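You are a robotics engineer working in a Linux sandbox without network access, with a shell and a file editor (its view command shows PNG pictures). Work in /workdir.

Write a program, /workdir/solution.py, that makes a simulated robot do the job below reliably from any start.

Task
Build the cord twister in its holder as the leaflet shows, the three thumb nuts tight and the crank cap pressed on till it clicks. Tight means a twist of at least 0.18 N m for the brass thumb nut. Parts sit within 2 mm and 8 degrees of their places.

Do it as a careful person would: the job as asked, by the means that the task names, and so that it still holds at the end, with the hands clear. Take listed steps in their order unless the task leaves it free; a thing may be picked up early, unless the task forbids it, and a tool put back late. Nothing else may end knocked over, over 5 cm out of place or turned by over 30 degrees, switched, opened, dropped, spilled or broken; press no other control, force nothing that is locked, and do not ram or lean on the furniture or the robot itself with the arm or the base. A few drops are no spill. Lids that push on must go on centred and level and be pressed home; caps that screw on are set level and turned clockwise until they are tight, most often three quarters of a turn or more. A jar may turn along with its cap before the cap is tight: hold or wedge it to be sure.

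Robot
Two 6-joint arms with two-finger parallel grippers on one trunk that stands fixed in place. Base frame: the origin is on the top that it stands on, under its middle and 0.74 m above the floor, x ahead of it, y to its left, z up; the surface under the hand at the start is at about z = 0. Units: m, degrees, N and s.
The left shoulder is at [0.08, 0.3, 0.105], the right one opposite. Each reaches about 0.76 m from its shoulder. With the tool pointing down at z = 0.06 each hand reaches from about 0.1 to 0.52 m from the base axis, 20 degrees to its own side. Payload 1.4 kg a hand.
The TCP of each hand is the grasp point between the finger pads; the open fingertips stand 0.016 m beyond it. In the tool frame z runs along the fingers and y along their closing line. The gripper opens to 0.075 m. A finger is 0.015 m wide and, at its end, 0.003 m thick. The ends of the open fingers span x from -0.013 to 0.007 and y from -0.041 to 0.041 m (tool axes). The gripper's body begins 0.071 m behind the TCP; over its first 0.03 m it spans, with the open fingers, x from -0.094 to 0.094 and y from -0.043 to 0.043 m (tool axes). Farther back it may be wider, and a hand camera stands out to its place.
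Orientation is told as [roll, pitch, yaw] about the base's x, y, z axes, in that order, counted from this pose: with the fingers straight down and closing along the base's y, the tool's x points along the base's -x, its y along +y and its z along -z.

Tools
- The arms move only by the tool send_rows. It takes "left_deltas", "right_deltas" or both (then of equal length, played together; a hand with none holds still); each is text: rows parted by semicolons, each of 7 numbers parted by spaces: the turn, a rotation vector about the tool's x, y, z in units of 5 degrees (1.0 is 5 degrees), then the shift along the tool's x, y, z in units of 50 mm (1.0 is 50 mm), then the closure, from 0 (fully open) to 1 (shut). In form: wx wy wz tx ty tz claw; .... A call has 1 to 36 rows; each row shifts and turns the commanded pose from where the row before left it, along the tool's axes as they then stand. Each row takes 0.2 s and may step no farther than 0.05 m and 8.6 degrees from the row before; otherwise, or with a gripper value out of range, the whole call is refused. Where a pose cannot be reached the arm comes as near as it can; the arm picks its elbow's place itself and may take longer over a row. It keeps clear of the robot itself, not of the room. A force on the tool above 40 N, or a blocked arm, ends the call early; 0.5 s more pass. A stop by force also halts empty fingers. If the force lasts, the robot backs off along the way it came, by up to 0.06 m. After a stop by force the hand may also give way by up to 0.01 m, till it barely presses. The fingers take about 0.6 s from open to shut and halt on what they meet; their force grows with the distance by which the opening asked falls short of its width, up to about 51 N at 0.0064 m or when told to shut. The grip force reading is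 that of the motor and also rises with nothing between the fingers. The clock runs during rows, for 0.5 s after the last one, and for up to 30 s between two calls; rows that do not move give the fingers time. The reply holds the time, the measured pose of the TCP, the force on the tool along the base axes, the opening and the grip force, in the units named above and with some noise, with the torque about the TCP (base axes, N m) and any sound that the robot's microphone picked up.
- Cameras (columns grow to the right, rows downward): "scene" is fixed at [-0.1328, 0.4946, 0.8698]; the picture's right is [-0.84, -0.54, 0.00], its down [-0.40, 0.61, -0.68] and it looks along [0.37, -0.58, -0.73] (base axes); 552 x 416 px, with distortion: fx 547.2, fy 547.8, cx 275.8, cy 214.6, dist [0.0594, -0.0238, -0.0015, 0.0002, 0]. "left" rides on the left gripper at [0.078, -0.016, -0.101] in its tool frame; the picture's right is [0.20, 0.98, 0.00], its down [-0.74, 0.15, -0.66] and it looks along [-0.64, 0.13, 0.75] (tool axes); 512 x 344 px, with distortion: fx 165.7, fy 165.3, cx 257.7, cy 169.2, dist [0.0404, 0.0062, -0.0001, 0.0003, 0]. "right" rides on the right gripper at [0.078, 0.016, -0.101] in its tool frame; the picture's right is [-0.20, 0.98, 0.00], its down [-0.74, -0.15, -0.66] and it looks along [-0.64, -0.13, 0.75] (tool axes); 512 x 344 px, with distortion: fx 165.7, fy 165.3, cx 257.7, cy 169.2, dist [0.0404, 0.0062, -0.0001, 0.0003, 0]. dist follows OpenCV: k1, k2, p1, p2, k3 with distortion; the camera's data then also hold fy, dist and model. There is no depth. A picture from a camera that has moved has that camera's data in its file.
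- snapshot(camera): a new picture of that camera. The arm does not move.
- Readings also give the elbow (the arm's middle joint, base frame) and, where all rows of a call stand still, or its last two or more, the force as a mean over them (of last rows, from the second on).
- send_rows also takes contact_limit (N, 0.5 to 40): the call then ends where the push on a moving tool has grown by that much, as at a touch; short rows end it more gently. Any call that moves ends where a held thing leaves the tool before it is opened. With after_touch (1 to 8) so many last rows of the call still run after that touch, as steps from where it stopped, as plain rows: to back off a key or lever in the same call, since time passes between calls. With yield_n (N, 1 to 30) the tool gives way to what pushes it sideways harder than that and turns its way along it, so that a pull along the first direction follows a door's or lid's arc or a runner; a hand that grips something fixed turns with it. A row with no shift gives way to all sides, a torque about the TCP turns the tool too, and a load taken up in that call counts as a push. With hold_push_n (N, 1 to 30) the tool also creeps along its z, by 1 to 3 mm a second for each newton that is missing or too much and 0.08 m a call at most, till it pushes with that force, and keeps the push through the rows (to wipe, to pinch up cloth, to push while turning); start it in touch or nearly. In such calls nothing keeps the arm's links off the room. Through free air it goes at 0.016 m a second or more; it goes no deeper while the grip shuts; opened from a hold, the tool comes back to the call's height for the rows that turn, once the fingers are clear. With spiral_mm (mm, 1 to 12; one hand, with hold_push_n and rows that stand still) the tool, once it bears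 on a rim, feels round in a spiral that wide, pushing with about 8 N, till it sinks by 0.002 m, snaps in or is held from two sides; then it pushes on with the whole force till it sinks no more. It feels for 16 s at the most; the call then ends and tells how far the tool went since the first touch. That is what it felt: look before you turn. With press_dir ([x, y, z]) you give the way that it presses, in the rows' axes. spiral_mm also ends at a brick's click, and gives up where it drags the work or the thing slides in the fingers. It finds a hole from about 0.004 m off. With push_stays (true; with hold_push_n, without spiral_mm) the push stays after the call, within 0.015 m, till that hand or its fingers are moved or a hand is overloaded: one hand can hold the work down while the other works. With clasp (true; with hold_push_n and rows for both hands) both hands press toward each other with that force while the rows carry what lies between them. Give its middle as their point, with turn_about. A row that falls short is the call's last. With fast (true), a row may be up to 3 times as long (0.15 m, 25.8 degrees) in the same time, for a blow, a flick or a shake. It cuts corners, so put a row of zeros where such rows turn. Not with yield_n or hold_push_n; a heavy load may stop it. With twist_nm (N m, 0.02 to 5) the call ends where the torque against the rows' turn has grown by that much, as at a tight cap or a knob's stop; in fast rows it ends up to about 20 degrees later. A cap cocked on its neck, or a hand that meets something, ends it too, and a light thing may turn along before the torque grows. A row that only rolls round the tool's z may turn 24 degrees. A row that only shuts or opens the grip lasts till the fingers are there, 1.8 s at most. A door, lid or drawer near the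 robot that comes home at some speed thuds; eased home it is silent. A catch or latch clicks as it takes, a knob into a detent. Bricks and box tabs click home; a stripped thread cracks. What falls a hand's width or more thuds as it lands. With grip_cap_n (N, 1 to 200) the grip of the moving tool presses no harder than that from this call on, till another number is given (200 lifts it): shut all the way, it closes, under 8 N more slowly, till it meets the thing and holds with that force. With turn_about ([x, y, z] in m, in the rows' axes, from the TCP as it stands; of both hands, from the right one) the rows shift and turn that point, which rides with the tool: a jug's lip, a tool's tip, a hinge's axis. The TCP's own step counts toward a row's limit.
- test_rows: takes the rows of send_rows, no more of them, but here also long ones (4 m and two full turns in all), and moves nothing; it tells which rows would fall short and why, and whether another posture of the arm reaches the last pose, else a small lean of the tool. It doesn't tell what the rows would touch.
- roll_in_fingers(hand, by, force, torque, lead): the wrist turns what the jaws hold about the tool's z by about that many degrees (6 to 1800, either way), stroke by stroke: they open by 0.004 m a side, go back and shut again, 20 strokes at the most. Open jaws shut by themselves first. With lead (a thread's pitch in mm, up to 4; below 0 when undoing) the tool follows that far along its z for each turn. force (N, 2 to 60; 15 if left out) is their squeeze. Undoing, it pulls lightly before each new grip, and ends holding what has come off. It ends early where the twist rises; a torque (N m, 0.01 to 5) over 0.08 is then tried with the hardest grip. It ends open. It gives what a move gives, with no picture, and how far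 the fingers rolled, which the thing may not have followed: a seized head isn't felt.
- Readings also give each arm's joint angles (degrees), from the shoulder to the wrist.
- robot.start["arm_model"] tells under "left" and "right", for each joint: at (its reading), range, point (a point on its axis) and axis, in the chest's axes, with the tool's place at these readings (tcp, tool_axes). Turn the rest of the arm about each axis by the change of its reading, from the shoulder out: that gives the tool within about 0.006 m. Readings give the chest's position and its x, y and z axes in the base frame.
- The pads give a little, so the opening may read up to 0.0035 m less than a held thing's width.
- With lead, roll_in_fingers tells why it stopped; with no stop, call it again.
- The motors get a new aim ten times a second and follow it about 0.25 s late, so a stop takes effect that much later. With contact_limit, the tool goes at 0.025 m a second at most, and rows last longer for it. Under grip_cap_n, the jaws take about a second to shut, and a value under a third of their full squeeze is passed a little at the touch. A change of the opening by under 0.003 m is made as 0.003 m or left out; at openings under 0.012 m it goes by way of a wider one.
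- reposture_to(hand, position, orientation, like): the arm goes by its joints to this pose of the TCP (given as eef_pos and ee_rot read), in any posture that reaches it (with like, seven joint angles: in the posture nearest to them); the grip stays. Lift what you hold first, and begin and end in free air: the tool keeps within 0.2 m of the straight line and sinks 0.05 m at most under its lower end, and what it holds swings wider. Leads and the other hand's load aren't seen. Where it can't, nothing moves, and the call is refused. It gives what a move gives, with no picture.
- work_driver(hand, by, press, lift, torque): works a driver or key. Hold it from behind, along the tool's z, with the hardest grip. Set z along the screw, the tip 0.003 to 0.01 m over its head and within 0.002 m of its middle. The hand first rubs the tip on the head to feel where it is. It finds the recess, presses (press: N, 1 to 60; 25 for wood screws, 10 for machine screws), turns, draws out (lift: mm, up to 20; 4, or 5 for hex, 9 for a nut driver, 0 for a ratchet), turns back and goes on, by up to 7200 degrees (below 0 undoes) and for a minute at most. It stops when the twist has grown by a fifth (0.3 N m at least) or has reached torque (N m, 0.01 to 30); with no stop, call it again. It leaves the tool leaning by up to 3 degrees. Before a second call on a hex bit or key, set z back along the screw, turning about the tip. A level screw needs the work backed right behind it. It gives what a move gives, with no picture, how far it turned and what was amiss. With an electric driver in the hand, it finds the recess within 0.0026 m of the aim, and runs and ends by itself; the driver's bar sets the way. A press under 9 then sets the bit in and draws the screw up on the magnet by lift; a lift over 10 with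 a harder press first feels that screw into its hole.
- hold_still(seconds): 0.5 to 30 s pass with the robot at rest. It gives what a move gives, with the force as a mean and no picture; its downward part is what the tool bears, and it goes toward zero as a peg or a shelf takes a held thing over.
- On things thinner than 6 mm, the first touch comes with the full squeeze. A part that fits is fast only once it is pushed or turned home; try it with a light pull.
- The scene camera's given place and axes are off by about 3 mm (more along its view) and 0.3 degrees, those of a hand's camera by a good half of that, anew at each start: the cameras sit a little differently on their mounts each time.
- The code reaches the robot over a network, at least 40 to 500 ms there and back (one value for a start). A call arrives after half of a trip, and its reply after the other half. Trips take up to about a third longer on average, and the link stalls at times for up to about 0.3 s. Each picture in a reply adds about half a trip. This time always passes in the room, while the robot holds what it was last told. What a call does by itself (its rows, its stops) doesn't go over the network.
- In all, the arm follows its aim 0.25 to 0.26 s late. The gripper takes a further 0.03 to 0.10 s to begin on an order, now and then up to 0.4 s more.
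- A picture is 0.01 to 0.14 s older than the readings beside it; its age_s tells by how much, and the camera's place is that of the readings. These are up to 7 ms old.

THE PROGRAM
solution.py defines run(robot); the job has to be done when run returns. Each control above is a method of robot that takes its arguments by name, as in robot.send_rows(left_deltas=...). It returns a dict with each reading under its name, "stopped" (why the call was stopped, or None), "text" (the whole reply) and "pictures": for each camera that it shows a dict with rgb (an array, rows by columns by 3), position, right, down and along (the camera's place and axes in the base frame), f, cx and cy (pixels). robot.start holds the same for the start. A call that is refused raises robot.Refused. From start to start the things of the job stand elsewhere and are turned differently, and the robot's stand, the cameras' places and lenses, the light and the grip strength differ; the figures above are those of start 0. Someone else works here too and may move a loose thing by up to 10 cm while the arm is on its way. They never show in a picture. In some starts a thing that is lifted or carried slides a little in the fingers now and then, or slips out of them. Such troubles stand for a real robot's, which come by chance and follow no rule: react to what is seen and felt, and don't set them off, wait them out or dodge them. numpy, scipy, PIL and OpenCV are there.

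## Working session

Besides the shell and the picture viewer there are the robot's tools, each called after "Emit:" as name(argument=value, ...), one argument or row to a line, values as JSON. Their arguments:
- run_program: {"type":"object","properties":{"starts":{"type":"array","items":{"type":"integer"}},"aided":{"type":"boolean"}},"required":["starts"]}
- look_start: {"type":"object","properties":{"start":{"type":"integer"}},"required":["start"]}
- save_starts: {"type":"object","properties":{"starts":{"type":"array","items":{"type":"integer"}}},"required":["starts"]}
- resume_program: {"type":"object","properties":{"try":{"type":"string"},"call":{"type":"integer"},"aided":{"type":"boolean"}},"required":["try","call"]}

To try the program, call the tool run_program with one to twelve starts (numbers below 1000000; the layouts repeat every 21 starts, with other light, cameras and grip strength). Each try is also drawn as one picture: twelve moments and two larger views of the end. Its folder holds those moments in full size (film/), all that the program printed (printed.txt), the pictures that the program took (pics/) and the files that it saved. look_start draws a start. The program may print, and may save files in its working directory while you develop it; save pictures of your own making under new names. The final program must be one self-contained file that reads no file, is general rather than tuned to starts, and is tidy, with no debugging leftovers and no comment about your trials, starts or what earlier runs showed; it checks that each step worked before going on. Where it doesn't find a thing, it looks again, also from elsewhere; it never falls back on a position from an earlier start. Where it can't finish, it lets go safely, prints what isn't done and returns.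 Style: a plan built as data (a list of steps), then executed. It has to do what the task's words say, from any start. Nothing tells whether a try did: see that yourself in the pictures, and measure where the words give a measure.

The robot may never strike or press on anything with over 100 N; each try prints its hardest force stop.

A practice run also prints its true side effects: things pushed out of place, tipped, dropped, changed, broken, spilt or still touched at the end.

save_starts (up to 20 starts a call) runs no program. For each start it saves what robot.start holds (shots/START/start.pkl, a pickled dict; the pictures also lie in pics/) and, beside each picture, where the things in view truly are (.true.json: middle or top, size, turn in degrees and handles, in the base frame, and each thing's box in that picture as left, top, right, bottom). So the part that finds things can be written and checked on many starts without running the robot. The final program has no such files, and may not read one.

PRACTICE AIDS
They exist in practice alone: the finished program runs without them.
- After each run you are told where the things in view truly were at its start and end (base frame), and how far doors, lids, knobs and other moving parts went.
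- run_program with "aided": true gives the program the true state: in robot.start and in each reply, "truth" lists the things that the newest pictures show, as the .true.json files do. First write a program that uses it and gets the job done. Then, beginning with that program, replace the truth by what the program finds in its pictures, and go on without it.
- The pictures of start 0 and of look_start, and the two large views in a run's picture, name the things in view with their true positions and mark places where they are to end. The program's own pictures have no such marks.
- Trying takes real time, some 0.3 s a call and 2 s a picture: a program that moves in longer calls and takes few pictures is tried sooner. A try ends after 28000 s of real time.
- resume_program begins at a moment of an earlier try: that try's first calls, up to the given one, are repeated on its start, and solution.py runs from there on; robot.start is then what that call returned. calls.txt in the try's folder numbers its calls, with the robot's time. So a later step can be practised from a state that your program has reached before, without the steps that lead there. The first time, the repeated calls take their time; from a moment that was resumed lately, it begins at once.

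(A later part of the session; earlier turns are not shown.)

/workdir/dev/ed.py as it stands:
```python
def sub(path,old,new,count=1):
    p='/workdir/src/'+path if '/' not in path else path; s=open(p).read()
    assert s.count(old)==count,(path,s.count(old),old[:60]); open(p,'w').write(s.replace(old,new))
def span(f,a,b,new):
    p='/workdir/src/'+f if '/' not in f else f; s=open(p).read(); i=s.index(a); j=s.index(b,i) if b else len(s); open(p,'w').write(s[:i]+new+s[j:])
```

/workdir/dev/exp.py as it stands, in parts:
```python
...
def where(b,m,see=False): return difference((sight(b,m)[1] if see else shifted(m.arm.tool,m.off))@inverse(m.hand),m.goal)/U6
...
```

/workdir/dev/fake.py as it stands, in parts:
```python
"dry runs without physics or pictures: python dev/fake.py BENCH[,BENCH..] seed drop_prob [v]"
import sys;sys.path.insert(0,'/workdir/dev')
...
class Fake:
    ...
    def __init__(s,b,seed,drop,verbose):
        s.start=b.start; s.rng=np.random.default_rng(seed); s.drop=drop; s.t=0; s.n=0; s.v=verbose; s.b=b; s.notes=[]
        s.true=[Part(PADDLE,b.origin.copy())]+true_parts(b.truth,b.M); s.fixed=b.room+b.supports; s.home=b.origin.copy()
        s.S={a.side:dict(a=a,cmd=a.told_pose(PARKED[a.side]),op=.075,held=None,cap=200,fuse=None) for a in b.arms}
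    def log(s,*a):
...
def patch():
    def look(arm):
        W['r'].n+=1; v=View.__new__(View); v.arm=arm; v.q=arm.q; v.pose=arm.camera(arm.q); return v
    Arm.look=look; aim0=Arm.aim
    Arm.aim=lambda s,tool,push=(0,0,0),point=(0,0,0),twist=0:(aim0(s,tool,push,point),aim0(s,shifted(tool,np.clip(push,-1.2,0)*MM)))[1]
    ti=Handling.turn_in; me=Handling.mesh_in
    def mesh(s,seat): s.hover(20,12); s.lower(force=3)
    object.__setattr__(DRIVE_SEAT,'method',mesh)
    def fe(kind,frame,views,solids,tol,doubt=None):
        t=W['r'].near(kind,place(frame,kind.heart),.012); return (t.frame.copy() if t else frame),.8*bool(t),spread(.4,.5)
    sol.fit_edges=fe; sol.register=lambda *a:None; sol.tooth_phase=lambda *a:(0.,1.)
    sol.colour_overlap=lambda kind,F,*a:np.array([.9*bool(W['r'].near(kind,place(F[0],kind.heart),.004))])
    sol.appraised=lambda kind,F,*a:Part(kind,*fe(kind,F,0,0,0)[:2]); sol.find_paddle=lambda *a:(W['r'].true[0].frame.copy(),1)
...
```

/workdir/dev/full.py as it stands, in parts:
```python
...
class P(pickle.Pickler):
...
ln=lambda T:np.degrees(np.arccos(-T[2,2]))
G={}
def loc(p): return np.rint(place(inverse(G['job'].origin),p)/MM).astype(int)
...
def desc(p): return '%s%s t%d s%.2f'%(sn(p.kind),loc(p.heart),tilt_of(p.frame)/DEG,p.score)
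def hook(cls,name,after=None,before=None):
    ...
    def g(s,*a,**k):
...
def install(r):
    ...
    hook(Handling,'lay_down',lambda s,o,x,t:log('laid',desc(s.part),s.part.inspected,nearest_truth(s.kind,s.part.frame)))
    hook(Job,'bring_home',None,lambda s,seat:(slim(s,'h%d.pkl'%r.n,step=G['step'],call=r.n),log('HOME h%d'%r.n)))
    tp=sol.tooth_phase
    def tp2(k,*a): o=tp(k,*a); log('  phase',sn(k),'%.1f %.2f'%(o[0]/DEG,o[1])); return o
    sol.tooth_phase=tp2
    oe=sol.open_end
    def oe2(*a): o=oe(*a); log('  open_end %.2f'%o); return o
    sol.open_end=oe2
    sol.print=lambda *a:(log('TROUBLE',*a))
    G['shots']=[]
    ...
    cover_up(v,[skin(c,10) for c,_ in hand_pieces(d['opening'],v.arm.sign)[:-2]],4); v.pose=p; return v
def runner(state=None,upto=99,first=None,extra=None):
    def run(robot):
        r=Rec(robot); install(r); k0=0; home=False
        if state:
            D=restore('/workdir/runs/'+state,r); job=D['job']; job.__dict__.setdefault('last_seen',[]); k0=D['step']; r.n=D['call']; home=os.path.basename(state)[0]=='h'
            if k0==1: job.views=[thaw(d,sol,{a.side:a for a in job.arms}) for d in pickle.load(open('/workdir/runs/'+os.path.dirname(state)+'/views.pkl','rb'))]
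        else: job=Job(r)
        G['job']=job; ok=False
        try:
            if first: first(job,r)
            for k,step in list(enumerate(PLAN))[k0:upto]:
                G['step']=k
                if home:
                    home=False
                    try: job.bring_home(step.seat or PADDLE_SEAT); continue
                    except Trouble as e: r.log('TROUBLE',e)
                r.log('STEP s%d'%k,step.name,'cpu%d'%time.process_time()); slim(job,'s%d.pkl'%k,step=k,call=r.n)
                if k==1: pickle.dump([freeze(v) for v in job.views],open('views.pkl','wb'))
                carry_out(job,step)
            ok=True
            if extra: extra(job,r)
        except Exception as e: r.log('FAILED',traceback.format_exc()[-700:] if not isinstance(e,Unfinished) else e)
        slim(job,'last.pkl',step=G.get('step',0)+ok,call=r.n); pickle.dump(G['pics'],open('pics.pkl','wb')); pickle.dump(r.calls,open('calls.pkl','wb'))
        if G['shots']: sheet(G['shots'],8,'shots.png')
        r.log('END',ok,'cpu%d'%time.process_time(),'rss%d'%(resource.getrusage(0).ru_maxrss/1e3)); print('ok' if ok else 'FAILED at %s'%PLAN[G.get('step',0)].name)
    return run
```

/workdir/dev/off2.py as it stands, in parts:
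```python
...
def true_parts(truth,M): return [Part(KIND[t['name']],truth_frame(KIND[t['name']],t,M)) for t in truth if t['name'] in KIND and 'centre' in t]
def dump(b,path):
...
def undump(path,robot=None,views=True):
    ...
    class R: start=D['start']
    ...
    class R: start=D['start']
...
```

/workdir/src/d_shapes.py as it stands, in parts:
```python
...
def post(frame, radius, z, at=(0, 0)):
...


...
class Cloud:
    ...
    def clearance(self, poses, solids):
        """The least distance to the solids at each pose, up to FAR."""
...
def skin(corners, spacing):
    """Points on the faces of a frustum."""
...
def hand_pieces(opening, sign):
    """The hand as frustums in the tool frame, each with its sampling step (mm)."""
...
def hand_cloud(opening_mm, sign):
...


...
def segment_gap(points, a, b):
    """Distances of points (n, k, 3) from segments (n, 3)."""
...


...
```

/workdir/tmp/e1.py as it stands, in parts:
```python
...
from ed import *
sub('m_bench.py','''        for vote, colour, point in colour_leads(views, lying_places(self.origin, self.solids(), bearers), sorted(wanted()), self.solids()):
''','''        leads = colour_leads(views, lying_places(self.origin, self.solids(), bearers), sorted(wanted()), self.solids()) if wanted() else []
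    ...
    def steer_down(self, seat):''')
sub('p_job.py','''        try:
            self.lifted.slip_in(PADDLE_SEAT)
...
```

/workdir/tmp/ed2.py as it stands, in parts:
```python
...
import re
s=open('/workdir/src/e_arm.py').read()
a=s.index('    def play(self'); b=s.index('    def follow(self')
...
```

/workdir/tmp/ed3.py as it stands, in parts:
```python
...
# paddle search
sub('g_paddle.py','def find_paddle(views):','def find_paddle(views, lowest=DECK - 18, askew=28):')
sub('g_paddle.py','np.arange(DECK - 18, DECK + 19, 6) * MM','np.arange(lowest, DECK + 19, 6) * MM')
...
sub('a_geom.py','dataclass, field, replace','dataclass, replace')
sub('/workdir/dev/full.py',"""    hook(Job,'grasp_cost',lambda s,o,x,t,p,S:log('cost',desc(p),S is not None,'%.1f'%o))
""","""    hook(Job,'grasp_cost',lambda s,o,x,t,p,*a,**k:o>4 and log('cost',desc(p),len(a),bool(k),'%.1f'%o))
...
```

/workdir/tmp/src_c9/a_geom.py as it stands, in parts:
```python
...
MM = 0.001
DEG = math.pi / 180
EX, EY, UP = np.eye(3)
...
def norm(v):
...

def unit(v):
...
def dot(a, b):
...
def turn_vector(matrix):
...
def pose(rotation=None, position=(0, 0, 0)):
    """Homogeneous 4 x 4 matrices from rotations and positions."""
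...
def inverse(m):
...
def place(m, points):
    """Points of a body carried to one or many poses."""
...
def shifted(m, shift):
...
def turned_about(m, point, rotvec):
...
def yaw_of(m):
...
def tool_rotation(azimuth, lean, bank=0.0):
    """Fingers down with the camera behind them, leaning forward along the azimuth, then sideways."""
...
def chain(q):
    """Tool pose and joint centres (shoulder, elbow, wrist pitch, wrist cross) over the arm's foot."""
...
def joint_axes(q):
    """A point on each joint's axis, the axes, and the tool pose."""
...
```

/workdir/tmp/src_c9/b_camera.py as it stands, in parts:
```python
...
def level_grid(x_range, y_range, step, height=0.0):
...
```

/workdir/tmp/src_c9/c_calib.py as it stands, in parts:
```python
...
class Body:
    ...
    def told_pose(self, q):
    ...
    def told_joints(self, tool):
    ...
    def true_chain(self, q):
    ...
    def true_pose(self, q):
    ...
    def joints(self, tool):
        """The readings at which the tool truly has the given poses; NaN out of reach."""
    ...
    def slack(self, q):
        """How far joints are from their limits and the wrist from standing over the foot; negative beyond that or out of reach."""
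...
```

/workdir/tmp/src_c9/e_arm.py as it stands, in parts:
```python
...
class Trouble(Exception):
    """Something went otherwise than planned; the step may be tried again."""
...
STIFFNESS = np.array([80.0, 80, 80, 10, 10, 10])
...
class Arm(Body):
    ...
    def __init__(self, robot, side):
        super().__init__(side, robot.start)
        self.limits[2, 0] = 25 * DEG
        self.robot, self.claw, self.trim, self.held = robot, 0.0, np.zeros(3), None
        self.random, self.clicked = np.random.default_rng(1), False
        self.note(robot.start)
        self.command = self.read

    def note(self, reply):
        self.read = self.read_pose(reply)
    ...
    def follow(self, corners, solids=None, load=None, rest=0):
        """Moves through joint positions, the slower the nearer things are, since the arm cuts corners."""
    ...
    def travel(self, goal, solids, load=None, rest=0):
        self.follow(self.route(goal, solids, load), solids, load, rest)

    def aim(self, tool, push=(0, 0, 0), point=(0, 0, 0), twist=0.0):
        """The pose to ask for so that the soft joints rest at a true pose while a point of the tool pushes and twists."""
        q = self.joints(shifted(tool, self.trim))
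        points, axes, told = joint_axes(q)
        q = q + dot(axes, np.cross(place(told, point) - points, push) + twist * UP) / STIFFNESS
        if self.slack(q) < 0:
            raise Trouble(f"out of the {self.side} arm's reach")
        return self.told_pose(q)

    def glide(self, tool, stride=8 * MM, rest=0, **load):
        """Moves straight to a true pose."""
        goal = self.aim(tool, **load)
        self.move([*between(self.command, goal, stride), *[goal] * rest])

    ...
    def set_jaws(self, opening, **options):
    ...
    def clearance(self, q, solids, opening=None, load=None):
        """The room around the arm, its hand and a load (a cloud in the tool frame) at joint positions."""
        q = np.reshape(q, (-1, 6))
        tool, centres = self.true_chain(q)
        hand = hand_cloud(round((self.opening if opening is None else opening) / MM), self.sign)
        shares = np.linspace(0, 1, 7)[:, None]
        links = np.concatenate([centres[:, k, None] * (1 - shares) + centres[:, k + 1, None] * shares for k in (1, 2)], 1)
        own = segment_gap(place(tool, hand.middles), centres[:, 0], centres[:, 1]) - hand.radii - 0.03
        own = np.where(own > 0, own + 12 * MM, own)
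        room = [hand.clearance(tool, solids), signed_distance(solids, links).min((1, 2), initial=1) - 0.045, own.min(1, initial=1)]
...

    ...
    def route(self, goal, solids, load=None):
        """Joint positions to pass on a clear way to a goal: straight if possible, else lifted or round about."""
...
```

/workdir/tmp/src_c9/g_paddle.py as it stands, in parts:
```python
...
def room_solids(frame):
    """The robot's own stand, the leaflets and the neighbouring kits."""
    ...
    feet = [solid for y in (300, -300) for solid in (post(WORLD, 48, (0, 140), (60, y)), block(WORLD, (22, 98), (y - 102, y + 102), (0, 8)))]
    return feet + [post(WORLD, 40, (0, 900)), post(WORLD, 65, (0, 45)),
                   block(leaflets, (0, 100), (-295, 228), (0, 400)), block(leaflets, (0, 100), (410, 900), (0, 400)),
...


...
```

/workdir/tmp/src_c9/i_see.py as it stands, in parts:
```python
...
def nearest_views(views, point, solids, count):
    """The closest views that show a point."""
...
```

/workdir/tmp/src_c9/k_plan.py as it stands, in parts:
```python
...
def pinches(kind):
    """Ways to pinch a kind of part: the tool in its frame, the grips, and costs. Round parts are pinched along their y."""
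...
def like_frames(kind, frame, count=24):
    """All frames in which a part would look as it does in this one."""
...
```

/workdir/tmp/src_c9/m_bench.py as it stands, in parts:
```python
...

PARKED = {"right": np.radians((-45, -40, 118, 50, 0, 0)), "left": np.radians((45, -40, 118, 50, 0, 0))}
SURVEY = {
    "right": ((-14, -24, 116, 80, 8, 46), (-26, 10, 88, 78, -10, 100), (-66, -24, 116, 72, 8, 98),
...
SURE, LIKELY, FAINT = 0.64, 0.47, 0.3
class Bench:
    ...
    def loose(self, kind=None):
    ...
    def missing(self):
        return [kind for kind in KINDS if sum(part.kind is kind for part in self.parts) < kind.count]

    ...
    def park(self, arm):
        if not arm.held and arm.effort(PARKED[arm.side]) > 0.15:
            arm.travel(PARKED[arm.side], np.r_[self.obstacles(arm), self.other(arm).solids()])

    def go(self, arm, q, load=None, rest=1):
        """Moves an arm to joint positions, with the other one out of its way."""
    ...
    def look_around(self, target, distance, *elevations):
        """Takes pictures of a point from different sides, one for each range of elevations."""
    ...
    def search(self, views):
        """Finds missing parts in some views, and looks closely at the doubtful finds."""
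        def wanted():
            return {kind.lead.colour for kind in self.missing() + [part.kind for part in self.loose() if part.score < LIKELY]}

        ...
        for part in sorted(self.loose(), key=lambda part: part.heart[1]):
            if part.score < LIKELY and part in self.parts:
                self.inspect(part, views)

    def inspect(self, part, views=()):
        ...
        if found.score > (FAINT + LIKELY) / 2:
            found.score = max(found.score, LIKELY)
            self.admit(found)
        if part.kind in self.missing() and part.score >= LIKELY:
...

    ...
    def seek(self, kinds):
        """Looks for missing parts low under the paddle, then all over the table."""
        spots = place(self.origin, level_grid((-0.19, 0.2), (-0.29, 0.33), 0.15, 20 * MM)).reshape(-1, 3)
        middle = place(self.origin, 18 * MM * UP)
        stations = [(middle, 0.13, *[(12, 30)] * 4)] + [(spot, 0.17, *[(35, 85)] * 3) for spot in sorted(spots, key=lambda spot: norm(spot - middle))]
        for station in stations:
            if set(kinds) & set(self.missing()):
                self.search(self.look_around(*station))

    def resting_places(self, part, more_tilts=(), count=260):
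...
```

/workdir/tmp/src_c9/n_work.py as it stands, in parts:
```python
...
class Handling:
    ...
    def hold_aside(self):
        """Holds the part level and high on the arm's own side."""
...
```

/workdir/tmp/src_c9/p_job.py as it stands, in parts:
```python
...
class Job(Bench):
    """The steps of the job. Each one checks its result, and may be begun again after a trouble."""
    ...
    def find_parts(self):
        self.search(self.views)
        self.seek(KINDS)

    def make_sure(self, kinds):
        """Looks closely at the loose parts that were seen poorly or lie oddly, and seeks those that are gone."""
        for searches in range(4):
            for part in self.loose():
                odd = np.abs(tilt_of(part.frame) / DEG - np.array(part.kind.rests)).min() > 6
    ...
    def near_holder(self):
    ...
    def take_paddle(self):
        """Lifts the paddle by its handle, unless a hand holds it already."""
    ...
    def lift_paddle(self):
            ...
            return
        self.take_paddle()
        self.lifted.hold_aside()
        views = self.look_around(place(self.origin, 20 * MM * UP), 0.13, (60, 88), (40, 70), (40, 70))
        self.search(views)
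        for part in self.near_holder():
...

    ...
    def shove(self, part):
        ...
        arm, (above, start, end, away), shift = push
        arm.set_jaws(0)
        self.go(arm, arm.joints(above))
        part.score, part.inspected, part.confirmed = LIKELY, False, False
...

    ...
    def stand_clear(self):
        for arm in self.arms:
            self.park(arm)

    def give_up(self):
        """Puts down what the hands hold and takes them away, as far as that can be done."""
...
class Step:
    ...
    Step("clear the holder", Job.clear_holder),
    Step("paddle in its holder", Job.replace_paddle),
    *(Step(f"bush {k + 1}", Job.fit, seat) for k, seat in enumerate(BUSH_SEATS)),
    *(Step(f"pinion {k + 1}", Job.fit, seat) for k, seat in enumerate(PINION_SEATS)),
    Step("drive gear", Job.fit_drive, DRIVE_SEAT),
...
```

```bash
cd /workdir; export OMP_NUM_THREADS=1 OPENBLAS_NUM_THREADS=1
python - <<'E'
import sys;sys.path.insert(0,'dev')
from ed import *
sub('e_arm.py','''        q = self.joints(shifted(tool, self.trim))
        points, axes, told = joint_axes(q)
        q = q + dot(axes, np.cross(place(told, point) - points, push) + twist * UP) / STIFFNESS
        if self.slack(q) < 0:
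            raise Trouble(f"out of the {self.side} arm's reach")
        return self.told_pose(q)
''','''        tool = shifted(tool, self.trim)
        for _ in range(12):
            q = self.joints(tool)
            points, axes, told = joint_axes(q)
            q = q + dot(axes, np.cross(place(told, point) - points, push)) / STIFFNESS
            if self.slack(q) >= 0:
                return self.told_pose(q)
            allowed = np.clip(q, *(self.limits + (DEG, -DEG)).T)
            tool = turned_about(tool, place(tool, point), np.nan_to_num((allowed - q)[3:] @ axes[3:]))
        raise Trouble(f"out of the {self.side} arm's reach")
''')
sub('e_arm.py','''    def aim(self, tool, push=(0, 0, 0), point=(0, 0, 0), twist=0.0):
        """The pose to ask for so that the soft joints rest at a true pose while a point of the tool pushes and twists."""''','''    def aim(self, tool, push=(0, 0, 0), point=(0, 0, 0)):
        """The pose to ask for so that the soft joints rest at a true pose while a point of the tool pushes.

        Where the wrist is at a limit, the tool leans about that point instead.
        """''')
sub('e_arm.py','''        self.random, self.clicked = np.random.default_rng(1), False
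''','''        self.random, self.clicked = np.random.default_rng(1), False
        shoulder, elbow = shifted(chain(PARKED[side])[1][:2, :, None] * np.ones(4), self.foot)
''') if 0 else None
sub('e_arm.py','''        self.random, self.clicked = np.random.default_rng(1), False
''','''        self.random, self.clicked = np.random.default_rng(1), False
        self.parked = np.radians((-45 * self.sign, -40, 118, 50, 0, 0))
        upper_arm = (chain(self.parked)[1][:2] + self.foot) * (1, -1, 1)
        self.neighbour = np.array([rod(*upper_arm, 80), post(WORLD, 85, (0, 140), upper_arm[0, :2] / MM)])
''')
sub('e_arm.py','''        hand = hand_cloud(round((self.opening if opening is None else opening) / MM), self.sign)
''','''        hand, rough = (hand_cloud(round(width / MM), self.sign) for width in (self.opening if opening is None else opening, 0.02))
        solids = np.r_[np.reshape(solids, (-1, 16)), self.neighbour]
''')
sub('e_arm.py','place(tool, hand.middles), centres[:, 0], centres[:, 1]) - hand.radii - 0.03','place(tool, rough.middles), centres[:, 0], centres[:, 1]) - rough.radii - 0.03')
sub('e_arm.py','''        self.follow(self.route(goal, solids, load), solids, load, rest)
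''','''        self.follow(self.route(goal, solids, load), solids, load, rest)
''')
sub('g_paddle.py','post(WORLD, 40, (0, 900)), post(WORLD, 65, (0, 45))','post(WORLD, 50, (0, 900)), post(WORLD, 73, (0, 50))')
s=open('src/m_bench.py').read()
s=s.replace('''PARKED = {"right": np.radians((-45, -40, 118, 50, 0, 0)), "left": np.radians((45, -40, 118, 50, 0, 0))}\n''','').replace('PARKED[arm.side]','arm.parked')
open('src/m_bench.py','w').write(s)
for f in ('dev/off2.py','dev/fake.py'):
    s=open(f).read().replace('PARKED[a.side]','a.parked').replace('point=(0,0,0),twist=0:','point=(0,0,0):'); open(f,'w').write(s)
sub('p_job.py','''        arm.set_jaws(0)
        self.go(arm, arm.joints(above))''','''        self.park(arm)
        arm.set_jaws(0)
        self.go(arm, arm.joints(above))''')
# search flow
sub('m_bench.py','''        return [kind for kind in KINDS if sum(part.kind is kind for part in self.parts) < kind.count]''',
'''        """The kinds of which too few parts have been recognised well."""
        return [kind for kind in KINDS if sum(part.kind is kind and part.score >= LIKELY for part in self.parts) < kind.count]''')
sub('m_bench.py','''            return {kind.lead.colour for kind in self.missing() + [part.kind for part in self.loose() if part.score < LIKELY]}''',
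'''            return {kind.lead.colour for kind in self.missing()}''')
sub('m_bench.py','''            if part.score < LIKELY and part in self.parts:''','''            if part.score < LIKELY and part in self.parts and not part.inspected:''')
sub('m_bench.py','''            found.score = max(found.score, LIKELY)
''','')
sub('m_bench.py','''        """Looks for missing parts low under the paddle, then all over the table."""
        spots = place(self.origin, level_grid((-0.19, 0.2), (-0.29, 0.33), 0.15, 20 * MM)).reshape(-1, 3)
        middle = place(self.origin, 18 * MM * UP)
        stations = [(middle, 0.13, *[(12, 30)] * 4)] + [(spot, 0.17, *[(35, 85)] * 3) for spot in sorted(spots, key=lambda spot: norm(spot - middle))]
        for station in stations:
            if set(kinds) & set(self.missing()):
                self.search(self.look_around(*station))
''','''        """Looks for missing parts all over the table, first where it has been seen least."""
        spots = list(place(self.origin, level_grid((-0.22, 0.24), (-0.3, 0.31), 0.15, 20 * MM)).reshape(-1, 3))
        while spots and set(kinds) & set(self.missing()):
            seen = [sum(norm(view.eye - spot) ** -2 for view in nearest_views(self.views, spot, self.solids(), 4)) for spot in spots]
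            self.search(self.look_around(spots.pop(np.argmin(seen)), 0.17, *[(35, 85)] * 3))
''')
E
grep -n "PARKED\|twist=" src/*.py; grep -n "def level_grid" -A5 src/*.py; grep -n "def turned_about" -A4 src/*.py;  grep -n "def joint_axes" -A14 src/a_geom.py
```

```text
src/b_camera.py:82:def level_grid(x_range, y_range, step, height=0.0):
src/b_camera.py-83-    x, y = np.meshgrid(np.arange(*x_range, step), np.arange(*y_range, step), indexing="ij")
src/b_camera.py-84-    return np.stack([x, y, np.full_like(x, height)], -1)
src/b_camera.py-85-
src/b_camera.py-86-
src/b_camera.py-87-def edge_equations(view, points, tangents, tolerance, favour):
src/a_geom.py:112:def turned_about(m, point, rotvec):
src/a_geom.py-113-    rotation = turn(rotvec)
src/a_geom.py-114-    return pose(rotation, point - rotation @ point) @ m
src/a_geom.py-115-
src/a_geom.py-116-
174:def joint_axes(q):
175-    """A point on each joint's axis, the axes, and the tool pose."""
176-    tool, centres = chain(q)
177-    level = heading(q[..., 0] + math.pi / 2)
178-    across = unit(np.cross(level, centres[..., 2, :] - centres[..., 3, :]))
179-    axes = np.stack([UP + 0 * level, level, level, level, across, -tool[..., :3, 2]], -2)
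180-    points = np.concatenate([0 * centres[..., :1, :], centres, centres[..., 3:, :]], -2)
181-    return points, axes, tool
182-
183-
184-def gravity_torques(q):
185-    points, axes, tool = joint_axes(np.asarray(q, float))
186-    p = np.moveaxis(points, -2, 0)
187-    middles = [(p[1] + p[2]) / 2, (p[2] + p[3]) / 2, (p[3] + p[4]) / 2, p[4], place(tool, (-0.035, 0, -0.11))]
188-    torques = np.zeros(np.shape(q))
```

```bash
cd /workdir; export OMP_NUM_THREADS=1 OPENBLAS_NUM_THREADS=1
python - <<'E'
import sys;sys.path.insert(0,'dev')
from ed import *
sub('p_job.py','''        self.search(self.views)
        self.seek(KINDS)
''','''        self.search(self.views)
        if self.missing():
            self.search(self.look_around(place(self.origin, (-0.04, 0, 0.03)), 0.15, (50, 75), *[(22, 45)] * 3))

    def find_the_rest(self):
        self.seek(KINDS)
''')
sub('p_job.py','''        views = self.look_around(place(self.origin, 20 * MM * UP), 0.13, (60, 88), (40, 70), (40, 70))
''','''        self.parts = [part for part in self.parts if part.score >= LIKELY or part not in self.near_holder()]
        views = self.look_around(place(self.origin, 20 * MM * UP), 0.17, (70, 88), *[(40, 70)] * 3)
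''')
sub('p_job.py','''    Step("paddle in its holder", Job.replace_paddle),
''','''    Step("paddle in its holder", Job.replace_paddle),
    Step("find the other parts", Job.find_the_rest),
''')
sub('p_job.py','''        self.take_paddle()
        self.lifted.hold_aside()
''','''        self.take_paddle()
        self.lifted.hold_aside()
''')
sub('/workdir/dev/full.py','''    sol.print=lambda *a:(log('TROUBLE',*a))''','''    def tr(*a):
        log('TROUBLE',*a); G['troubles']=G.get('troubles',0)+1
        if G['troubles']>G.get('most',12): raise Stop('too many troubles')
    sol.print=tr
    def late(s,*a,**k):
        if r.t>G.get('tmax',1e9): raise Stop('too late')
    hook(Arm,'play',None,late)''')
sub('/workdir/dev/full.py','''G={}
''','''G={}
class Stop(Exception): pass
''')
sub('/workdir/dev/full.py','''def runner(state=None,upto=99,first=None,extra=None):
    def run(robot):
''','''def runner(state=None,upto=99,first=None,extra=None,skip=(),tmax=1e9):
    def run(robot):
        G['tmax']=tmax
''')
sub('/workdir/dev/full.py','''                G['step']=k
''','''                G['step']=k
                if any(w in step.name for w in skip): continue
''')
sub('/workdir/dev/full.py','isinstance(e,Unfinished) else e','isinstance(e,(Unfinished,Stop)) else e')
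E
(timeout 500 python dev/fake.py 36,51,45,37,38 0 0 > tmp/fa.txt 2>&1 &) ; (timeout 500 python dev/fake.py 42,39,40,41,32 0 0 > tmp/fb.txt 2>&1 &) ; sleep 100; cat tmp/fa.txt tmp/fb.txt | cut -c1-250 | head -30
```

```text
 298   446 SHOVE spacer[-203 -167   14] t0 s0.80 None 3s
 298   446 TROUBLE spacer 3: a spacer cannot be reached where it lies
 298   446 SHOVE spacer[-203 -167   14] t0 s0.80 None 2s
 298   446 TROUBLE spacer 3: a spacer cannot be reached where it lies
 298   446 SHOVE spacer[-203 -167   14] t0 s0.80 None 2s
 298   446 TROUBLE spacer 3: a spacer cannot be reached where it lies
 298   446 SHOVE spacer[-203 -167   14] t0 s0.80 ('right', array([ -8.6, -33.9,   0. ])) 4s
 308   471 SHOVE spacer[-212 -201   14] t0 s0.80 None 1s
 308   471 TROUBLE spacer 3: a spacer cannot be reached where it lies
== 42 0 True 16 t939 cpu46 bu-1r bu1 bu1 bu4 pi-0r pi2 pi0 pi1 dr1 sp-0 sp-0 sp-0 co-0 nu-0 nu-0 nu-0 r150 r210 r210 cr1r cr1 ca-0r ca4
 538   900 SHOVE crank[-199 -257   26] t0 s0.80 None 2s
 538   900 TROUBLE crank: a crank cannot be reached where it lies
 538   900 SHOVE crank[-199 -257   26] t0 s0.80 None 2s
 538   900 TROUBLE crank: a crank cannot be reached where it lies
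 538   900 SHOVE crank[-199 -257   26] t0 s0.80 None 2s
 538   900 TROUBLE crank: a crank cannot be reached where it lies
 538   900 SHOVE crank[-199 -257   26] t0 s0.80 None 2s
 538   900 TROUBLE crank: a crank cannot be reached where it lies
 538   900 SHOVE crank[-199 -257   26] t0 s0.80 None 2s
 538   900 TROUBLE crank: a crank cannot be reached where it lies
 538   900 SHOVE crank[-199 -257   26] t0 s0.80 None 3s
 538   900 TROUBLE crank: a crank cannot be reached where it lies
```

```bash
cd /workdir; export OMP_NUM_THREADS=1 OPENBLAS_NUM_THREADS=1
cat > tmp/t101.py <<'E'
import sys;sys.path.insert(0,'/workdir/dev')
from full import *
for n,kind,at in ((36,SPACER,(-203,-167)),(39,CRANK,(-199,-257)),(47,SPACER,(-195,-160))):
    b=undump('/workdir/tmp/bench_%s.pkl'%n,views=False); G['job']=b; b.parts=[b.paddle]+true_parts(b.truth,b.M)
    p=min(b.loose(kind),key=lambda p:norm(loc(p.heart)[:2]-at)); print(n,desc(p),p.heart/MM,'yaw',yaw_of(p.frame)/DEG,b.arms[0].limits.T/DEG, b.arms[0].errors[:6]/DEG,b.arms[0].errors[6:9]/MM)
    S=b.solids(p); hands,grips,c=pinches(kind); F=like_frames(kind,p.frame); T=(F[:,None]@hands).reshape(-1,4,4); w=np.tile([g.width for g in grips],len(F))
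    for a in b.arms:
        q=a.joints(T); ok=(a.slack(q)>2*DEG)&(T[:,2,2]<-.3); print(' ',a.side,len(T),'reach',ok.sum())
        if not ok.any(): continue
        q=q[ok]; tool,cen=a.true_chain(q); h=hand_cloud(int(w[0]+8),a.sign); r=hand_cloud(20,a.sign)
        room=h.clearance(tool,S); own=(segment_gap(place(tool,r.middles),cen[:,0],cen[:,1])-r.radii-.03).min(1); ex=segment_gap(place(tool,h.points.reshape(-1,3)),cen[:,0],cen[:,1]).min(1)
        tot=a.clearance(q,S,(w[0]+8)*MM); print('   hand ok',(room>MM).sum(),'own ok',(own>0).sum(),'both',((room>MM)&(own>0)).sum(),'total',(tot>MM).sum())
        for k in np.argsort(-np.minimum(room,.01)-own/10)[:4]: print('    ',q[k]/DEG,'room%.1f own%.1f exact%.1f tot%.1f'%(room[k]/MM,own[k]/MM,ex[k]/MM,tot[k]/MM),'lean',ln(tool[k]).round())
E
python tmp/t101.py; cat tmp/fa.txt tmp/fb.txt | grep "==" | cut -c1-250
```

```text
36 spacer[-203 -167   14] t0 s1.00 [ 146.2 -320.8   14. ] yaw 60.10891187945152 [[-148.  -88.   25.  -88.  -88. -118.]
 [ 173.  118.  175.   88.   88.  118.]] [-0.1  0.5 -0.2 -0.6  1.  -3. ] [ 0.  -2.4 -0.2]
  right 34752 reach 7869
   hand ok 268 own ok 36 both 0 total 0
     [-51.1   6.9 137.5  71.9  12.6 -16.5] room13.9 own-9.2 exact63.8 tot-9.2 lean 37.0
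     [-50.9   6.9 138.1  71.1  12.7 -16.7] room11.9 own-9.8 exact62.7 tot-9.8 lean 37.0
     [-49.2  -0.6 140.4  68.8  10.9 -19.8] room15.1 own-9.8 exact57.2 tot-9.8 lean 30.0
     [-49.1  -0.6 140.8  68.3  11.  -19.9] room13.7 own-10.0 exact56.8 tot-10.0 lean 30.0
  left 34752 reach 882
   hand ok 0 own ok 882 both 0 total 0
     [-75.3  57.1  52.2  27.  -33.3 -30. ] room-3.8 own211.3 exact257.4 tot-40.6 lean 52.0
     [-75.3  56.9  51.1  28.4 -33.3 -30. ] room-3.8 own210.4 exact256.1 tot-37.4 lean 52.0
     [-75.3  57.2  52.5  26.7 -33.3 -30. ] room-5.1 own211.3 exact257.7 tot-41.3 lean 52.0
     [-75.5  57.8  50.1  28.4 -33.1 -29.8] room-5.6 own210.3 exact256.0 tot-40.5 lean 52.0
39 crank[-199 -257   26] t0 s1.00 [ 148.4 -312.5   26. ] yaw -90.09908618295424 [[-148.  -88.   25.  -88.  -88. -118.]
 [ 173.  118.  175.   88.   88.  118.]] [-0.1  0.1 -0.3  0.1  1.2  2.9] [-0.  -0.8 -2.6]
  right 2506 reach 1184
   hand ok 121 own ok 0 both 0 total 0
     [-44.3  -2.  138.8  71.4  10.9 -25.6] room13.3 own-11.6 exact56.4 tot-11.6 lean 30.0
     [-44.2  -2.  139.2  70.9  10.9 -25.7] room12.7 own-12.1 exact55.6 tot-12.1 lean 30.0
     [-44.   -1.9 139.9  70.1  11.  -25.9] room10.5 own-12.7 exact54.5 tot-12.7 lean 30.0
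     [-44.2  -3.1 138.1  73.2  10.9 -25.7] room18.5 own-12.9 exact55.7 tot-12.9 lean 30.0
  left 2506 reach 138
   hand ok 0 own ok 138 both 0 total 0
     [-74.9  44.7  76.7   3.  -28.9 -18.7] room-0.7 own217.4 exact273.8 tot-29.2 lean 60.0
     [-75.   45.3  76.    3.1 -28.8 -18.6] room-2.2 own217.4 exact273.7 tot-31.1 lean 60.0
     [-75.3  46.1  75.    3.1 -28.6 -18.5] room-4.2 own217.5 exact273.7 tot-33.4 lean 60.0
     [-72.   57.2  51.9  27.7 -46.4 -38.2] room-5.6 own205.8 exact264.0 tot-30.8 lean 60.0
47 spacer[-195 -259   14] t0 s1.00 [ 150.8 -314.1   14. ] yaw -174.99434639017562 [[-148.  -88.   25.  -88.  -88. -118.]
 [ 173.  118.  175.   88.   88.  118.]] [ 0.5  0.1  0.6 -0.5 -1.9  3. ] [ 0.   1.2 -0.2]
  right 34752 reach 7889
   hand ok 365 own ok 96 both 0 total 0
     [-43.7  -6.8 142.2  65.2  11.7 -29.3] room10.4 own-9.9 exact55.3 tot-9.9 lean 22.0
     [-43.4  -7.3 142.5  65.3  11.8 -29.6] room10.9 own-11.3 exact53.6 tot-11.3 lean 22.0
     [-43.6  -7.4 141.9  66.1  11.7 -29.5] room13.7 own-11.4 exact53.8 tot-11.4 lean 22.0
     [-43.4  -7.5 142.2  65.8  11.8 -29.6] room12.5 own-11.8 exact53.2 tot-11.8 lean 22.0
  left 34752 reach 965
   hand ok 0 own ok 965 both 0 total 0
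     [-75.1  51.6  61.   18.9 -32.8 -31.2] room0.6 own214.5 exact260.6 tot-32.5 lean 52.0
     [-75.   51.5  62.3  17.7 -32.9 -31.3] room-0.5 own214.6 exact261.8 tot-34.2 lean 52.0
     [-75.3  52.2  60.3  18.9 -32.7 -31. ] room-0.8 own214.6 exact260.6 tot-34.4 lean 52.0
     [-75.1  51.9  61.9  17.7 -32.8 -31.2] room-1.8 own214.7 exact261.8 tot-35.5 lean 52.0
== 42 0 True 16 t939 cpu46 bu-1r bu1 bu1 bu4 pi-0r pi2 pi0 pi1 dr1 sp-0 sp-0 sp-0 co-0 nu-0 nu-0 nu-0 r150 r210 r210 cr1r cr1 ca-0r ca4
== 39 0 False 16 t906 cpu58 LIFTr sp-1r nu-0r pi3r bu1 bu1 bu1 pi3 pi1 pi0 dr0 sp0 sp-0 sp-0 co1 nu-0 nu0 nu-0 r90 r180 r210 crX crX crX crX crX crX crX crX
```

```bash
cd /workdir; export OMP_NUM_THREADS=1 OPENBLAS_NUM_THREADS=1; pkill -f fake.py
python - <<'E'
import sys;sys.path.insert(0,'dev')
from ed import *
sub('e_arm.py','''        hand, rough = (hand_cloud(round(width / MM), self.sign) for width in (self.opening if opening is None else opening, 0.02))
''','''        hand = hand_cloud(round((self.opening if opening is None else opening) / MM), self.sign)
''')
sub('e_arm.py','''        own = segment_gap(place(tool, rough.middles), centres[:, 0], centres[:, 1]) - rough.radii - 0.03
        own = np.where(own > 0, own + 12 * MM, own)
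''','''        own = segment_gap(place(tool, self.hull), centres[:, 0], centres[:, 1]) - 0.042
''')
sub('e_arm.py','''        self.neighbour =''','''        self.hull = np.concatenate([skin(corners, 35) for corners, _ in hand_pieces(0.03, self.sign)[-4:]])
        self.neighbour =''')
E
cat dev/x1.py | head -30; sed -n 1,200p dev/exp.py | head -5; grep -rn "test_rows" dev/*.py tmp/*.py | head -3
(timeout 500 python dev/fake.py 36,51,45,37,38 0 0 > tmp/fa.txt 2>&1 &) ; (timeout 500 python dev/fake.py 39,40,41,32,47 0 0 > tmp/fb.txt 2>&1 &)
```

```text
from full import *
def true_tool(job,arm):
    v=job.look(arm); register(v,job.origin,[],job.solids()); return v.pose@inverse(arm.mount)
def probe(job,r,pts,k=1):
    arm=job.arms[0]; tip=place(job.origin,(*STUDS[k]*MM,.106)); S=job.solids(); S=S[signed_distance(S,tip-2*MM*UP)>0]
    arm.set_jaws(.016); first=True
    for x,y in pts:
      try:
        top=min(20,20+(x+6)*.75) if x<0 else 20
        if abs(y)>14: top=min(top,16-(abs(y)-14)*1.5)
        tool=lambda yaw,z:pose(axis_turn(2,yaw)@TOOL_DOWN,tip-axis_turn(2,yaw)@TOOL_DOWN@np.array([x,y,z])*MM)
        zs=np.arange(top,max(top-42,-66),-3.5); best=None
        for yaw in np.radians(np.arange(-180,180,10)):
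            q=arm.joints(np.array([tool(yaw,z) for z in zs])); ok=(arm.slack(q)>2*DEG)&(arm.clearance(np.nan_to_num(q),S)>6*MM)
            n=np.cumprod(ok).sum(); sc=n-(arm.effort(q[0]) if n else 0)
            if n and(best is None or sc>best[0]): best=sc,yaw,n
        if not best: r.log('P',x,y,'none'); continue
        _,yaw,n=best; job.go(arm,arm.joints(tool(yaw,top))); arm.settle(tool(yaw,top),1.2*MM,tries=2); why='end'
        for z in zs[1:n]:
            arm.glide(tool(yaw,z)); m=place(inverse(arm.tool),tip)/MM
            if m[2]-z>5.5 or norm(m[:2]-(x,y))>4: why='HIT'; break
        T=true_tool(job,arm); r.log('P',x,y,why,'z%.0f'%z,m,place(inverse(T),tip)/MM,'op%.1f'%(arm.opening/MM),T[:3,:3].T@arm.reply['right_ft_force'])
        arm.glide(tool(yaw,top+4))
      except Trouble as e: r.log('P',x,y,e)
def reseat(job,r,n,side=None):
    job.missing=lambda:[]
    for k in range(n):
        try:
            if side: 
                job.__class__=type('J',(Job,),{'free_arms':property(lambda s:[a for a in s.arms if not a.held and (s.lifted or a.side==side or not s.paddle.seated)])})
"experiment helpers for resumed runs"
import sys;sys.path.insert(0,'/workdir/dev')
from off import *
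def restore(robot,run,state=None):
    b=ready('/workdir/runs/'+run); r=Rec(robot); b.robot=r; b.r=r; b.parts=truth_parts(b); b.fixtures=list(b.S); b.rng=np.random.default_rng(0); b.pics=[]
```

```bash
cd /workdir; export OMP_NUM_THREADS=1 OPENBLAS_NUM_THREADS=1
cat > dev/x2.py <<'E'
from full import *
def terms(a,q):
    tool,cen=a.true_chain(q); h=hand_cloud(30,a.sign); R=room_solids(WORLD)
    return np.stack([segment_gap(place(tool,a.hull),cen[:,0],cen[:,1]).min(1)-.042,h.clearance(tool,R[4:6]),h.clearance(tool,R[2:4]),a.clearance(q,np.zeros((0,16)),.03),h.clearance(tool,[TABLE])],1)
def samples(a,n=70):
    rng=np.random.default_rng(0); out=[]
    for k,(lo,hi,xs,ys) in enumerate(((-25,20,(.08,.2),(-.45,-.15)),(-25,15,(.03,.16),(-.15,.15)),(-20,15,(.05,.18),(-.42,-.18)),(-45,20,(.08,.25),(.1,.35)))):
        m=40000; T=pose(tool_rotation(rng.uniform(-3.14,3.14,m),rng.uniform(-.8,.8,m),rng.uniform(-.6,.6,m)),rng.uniform((xs[0],ys[0],.015),(xs[1],ys[1],.09),(m,3)))
        q=a.joints(T); q=q[a.slack(q)>3*DEG][:5000]; t=terms(a,q)/MM; others=[j for j in (0,1,2,3) if j!=k and not(j==3 and k==0)]
        ok=(t[:,k]>lo)&(t[:,k]<hi)&(t[:,others]>(8 if k in(0,2) else 18)).all(1)&(t[:,4]>0); out+=[(k,x,y) for x,y in zip(q[ok][:n],t[ok][:n])]
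    return out
def row(a,b):
    w=inverse(a)@b; return ' '.join('%.5f'%v for v in (*turn_vector(w[:3,:3])/ROW_TURN,*w[:3,3]/ROW_SHIFT,.6))
def limits(job,r):
    a=job.arms[0]; log=[]; c0=[x.q for x in job.arms]
    for x in job.arms: x.follow([x.q-(0,14*DEG,0,0,0,0),x.parked])
    a.set_jaws(.03); last=None
    for k,q,t in samples(a):
        mid=np.radians([(-10,55,0,60)[k],-15,112,70,0,0])
        if k!=last: a.follow([mid]); last=k
        way=[a.command]+list(a.told_pose(mid+(q-mid)*np.array([[.5,0,0,0,.5,.5],[1,0,0,0,1,1],[1,.5,.5,.5,1,1],[1]*6])))
        try: txt=r.r.test_rows(right_deltas=';'.join(row(x,y) for x,y in zip(way,way[1:])))['text']
        except r.Refused as e: txt='refused %s'%e
        log.append((k,q,t,txt))
    pickle.dump(log,open('limits.pkl','wb')); a.set_jaws(.075)
    for x,q in zip(job.arms,c0): x.follow([q-(0,14*DEG,0,0,0,0),q])
def run(robot):
    n=int(os.getcwd().split('start')[1]); late=('spacer','cover','drive','nut','crank')
    if n in(65,66,56,73): Job.align_pinions=lambda s:None
    if n in(65,66,56): return runner(skip=('bush','pinion','nut 2','nut 3'),tmax=1150)(robot)
    if n==73: return runner(skip=('bush','pinion','drive','crank'),tmax=1100)(robot)
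    if n==57: return runner(first=limits,skip=('paddle','holder','other','bush','pinion','drive','cover','nut','crank'),tmax=1300)(robot)
    return runner(skip=('pinion',)+late,tmax=1200)(robot)
E
cat > solution.py <<'E'
import sys;sys.path.insert(0,'/workdir/dev')
from x2 import *
E
python - <<'E'
import sys;sys.path.insert(0,'dev')
from x2 import *
b=undump('tmp/bench_36.pkl',views=False); t=time.time(); S=samples(b.arms[0]); print(np.bincount([s[0] for s in S]),time.time()-t); print([s[2] for s in S[::25]])
E
cat tmp/fa.txt tmp/fb.txt | cut -c1-250 | head -30
```

```text
[70 70 70 70] 3.4073503017425537
[array([-11.5,  30. ,  29.8, -11.5,  30. ]), array([14.3, 30. , 18.4, 14.3,  8.4]), array([10.5, 30. , 18.1, 10.5, 30. ]), array([90.1, -8.3, 30. , 30. , 30. ]), array([151.6,   7.2,  30. ,  30. ,  25.7]), array([162.6,  12. ,  30. ,  25.1,  12. ]), array([14.5, 30. ,  7.6, 14.5, 30. ]), array([17.2, 30. , 11.3, 17.2, 30. ]), array([10.2, 30. , 12. , 10.2, 30. ]), array([196.6,  30. ,  30. ,  17.3,  30. ]), array([185.2,  30. ,  30. , -43.1,   4.3]), array([187.3,  30. ,  30. ,   9.4,  30. ])]
== 36 0 True 16 t986 cpu39 LIFTr nu4r bu1 bu1 bu2 pi-0r pi2 pi-0r pi0 pi2 dr0 sp0 sp-0 sp-0 co-0 nu-0 nu3 nu-0 r180 r210 r210 cr0 ca0
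== 39 0 True 16 t1077 cpu36 LIFTr sp-1r nu-0r pi3r bu1 bu1 bu1 pi3 pi1 pi0 dr0 sp0 sp-0 sp-0 co1 nu-0 nu0 nu-0 r90 r180 r210 cr5r cr0 ca0
```

```bash
cd /workdir; export OMP_NUM_THREADS=1 OPENBLAS_NUM_THREADS=1
python - <<'E'
import sys;sys.path.insert(0,'dev')
from x2 import *
b=undump('tmp/bench_36.pkl'); a=b.arms[0]; G['job']=b
for k in (-10,55,0,60): print(a.true_pose(np.radians([k,-15,112,70,0,0]))[:3,3]/MM)
# leaning at the limit
for z in (.11,.14,.17,.2):
  for x in (.39,.5):
    T=pose(TOOL_DOWN,(x,-.15,z)); c=a.aim(T); t=a.true_pose(a.told_joints(c)); print(z,x,(a.joints(T)/DEG)[3].round(1),(t[:3,3]-T[:3,3])/MM,ln(t).round(1))
# seek order
calls=[]
b.look_around=lambda p,*a:(calls.append(loc(p)),[])[1]; b.search=lambda v:None; b.parts=[b.paddle]; t=time.time(); b.seek(KINDS); print(time.time()-t,[c[:2].tolist() for c in calls])
E
cat tmp/fa.txt tmp/fb.txt | cut -c1-250 | head -30
```

```text
[ 271.1 -335.2  147.2]
[ 177.7 -122.6  145.3]
[ 273.6 -297.6  147.2]
[ 161.6 -112.8  145. ]
0.11 0.39 80.9 [-0. -0.  0.] 0.0
== 36 0 True 16 t986 cpu39 LIFTr nu4r bu1 bu1 bu2 pi-0r pi2 pi-0r pi0 pi2 dr0 sp0 sp-0 sp-0 co-0 nu-0 nu3 nu-0 r180 r210 r210 cr0 ca0
== 39 0 True 16 t1077 cpu36 LIFTr sp-1r nu-0r pi3r bu1 bu1 bu1 pi3 pi1 pi0 dr0 sp0 sp-0 sp-0 co1 nu-0 nu0 nu-0 r90 r180 r210 cr5r cr0 ca0
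  35    66 SHOVE cap[47 44 17] t0 s0.80 None 1s
  35    66 TROUBLE clear the holder: a crank cap cannot be reached where it lies
  35    66 SHOVE cap[47 44 17] t0 s0.80 None 2s
  35    66 TROUBLE clear the holder: a crank cap cannot be reached where it lies
  35    66 SHOVE cap[47 44 17] t0 s0.80 None 2s
  35    66 TROUBLE clear the holder: a crank cap cannot be reached where it lies
  35    66 SHOVE cap[47 44 17] t0 s0.80 None 2s
  35    66 TROUBLE clear the holder: a crank cap cannot be reached where it lies
Traceback (most recent call last):
  File "<stdin>", line 8, in <module>
  File "/workdir/src/e_arm.py", line 112, in aim
    raise Trouble(f"out of the {self.side} arm's reach")
sol.Trouble: out of the right arm's reach
```

```bash
cd /workdir; export OMP_NUM_THREADS=1 OPENBLAS_NUM_THREADS=1
python - <<'E'
import sys;sys.path.insert(0,'dev')
from ed import *
span('e_arm.py','''        tool = shifted(tool, self.trim)
        for _ in range(12):''','''    def glide(''','''        tool = shifted(tool, self.trim)
        outward = np.cross(unit((tool[:3, 3] - self.foot) * (1, 1, 0)), UP)
        for lean in np.arange(0, 16) * DEG:
            q = self.joints(turned_about(tool, place(tool, point), lean * outward))
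            points, axes, told = joint_axes(q)
            q = q + dot(axes, np.cross(place(told, point) - points, push)) / STIFFNESS
            q[4:] = np.clip(q[4:], *self.limits[4:].T)
            if self.slack(q) >= 0:
                return self.told_pose(q)
        raise Trouble(f"out of the {self.side} arm's reach")

''')
sub('e_arm.py','Where the wrist is at a limit, the tool leans about that point instead.','At the end of the arm\'s reach the tool leans outward about that point.')
E
cat > tmp/t102.py <<'E'
import sys;sys.path.insert(0,'dev')
from x2 import *
b=undump('tmp/bench_36.pkl'); a=b.arms[0]; G['job']=b
for z in (.11,.14,.17,.2):
  for x in (.39,.5):
    T=pose(TOOL_DOWN,(x,-.15,z))
    try: c=a.aim(T); t=a.true_pose(a.told_joints(c)); print(z,x,(a.joints(T)/DEG).round(1),(t[:3,3]-T[:3,3])/MM,ln(t).round(1))
    except Trouble as e: print(z,x,e)
calls=[]
b.look_around=lambda p,*a:(calls.append(loc(p)),[])[1]; b.search=lambda v:None; b.parts=[b.paddle]; t=time.time(); b.seek(KINDS); print(time.time()-t,[c[:2].tolist() for c in calls])
E
python tmp/t102.py; tail -n 30 tmp/fa.txt tmp/fb.txt | grep -v "SHOVE\|TROUBLE" | cut -c1-250
```

```text
0.11 0.39 [ 22.   30.5  69.3  80.9  -0.6 -18.9] [-0. -0.  0.] 0.0
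0.11 0.5 [nan nan nan nan nan nan] [-0. -0.  0.] 10.0
0.14 0.39 [ 22.   31.6  60.7  88.4  -0.6 -18.8] [-0. -0.  0.] 1.0
0.14 0.5 [nan nan nan nan nan nan] [-0. -0.  0.] 14.0
0.17 0.39 [ 22.   34.3  49.3  97.1  -0.6 -18.8] [-0. -0.  0.] 6.0
0.17 0.5 out of the right arm's reach
0.2 0.39 [ 21.9  40.8  30.5 109.4  -0.6 -18.8] [-0. -0.  0.] 12.0
0.2 0.5 out of the right arm's reach
0.9439113140106201 [[230, -150], [230, 0], [230, 150], [-70, 0], [230, -300], [230, 300], [-220, -300], [-220, -150], [80, -300], [-220, 0], [-70, -300], [-220, 150], [80, 300], [80, 150], [-220, 300], [80, -150], [-70, 300], [-70, 150], [-70, -150], [80, 0]]
==> tmp/fa.txt <==
== 36 0 True 16 t986 cpu39 LIFTr nu4r bu1 bu1 bu2 pi-0r pi2 pi-0r pi0 pi2 dr0 sp0 sp-0 sp-0 co-0 nu-0 nu3 nu-0 r180 r210 r210 cr0 ca0

==> tmp/fb.txt <==
== 39 0 True 16 t1077 cpu36 LIFTr sp-1r nu-0r pi3r bu1 bu1 bu1 pi3 pi1 pi0 dr0 sp0 sp-0 sp-0 co1 nu-0 nu0 nu-0 r90 r180 r210 cr5r cr0 ca0
  35    66 FAILED clear the holder it went wrong too often
== 40 0 False 16 t109 cpu40 LIFTr nu1r caX caX caX caX caX caX caX caX
```

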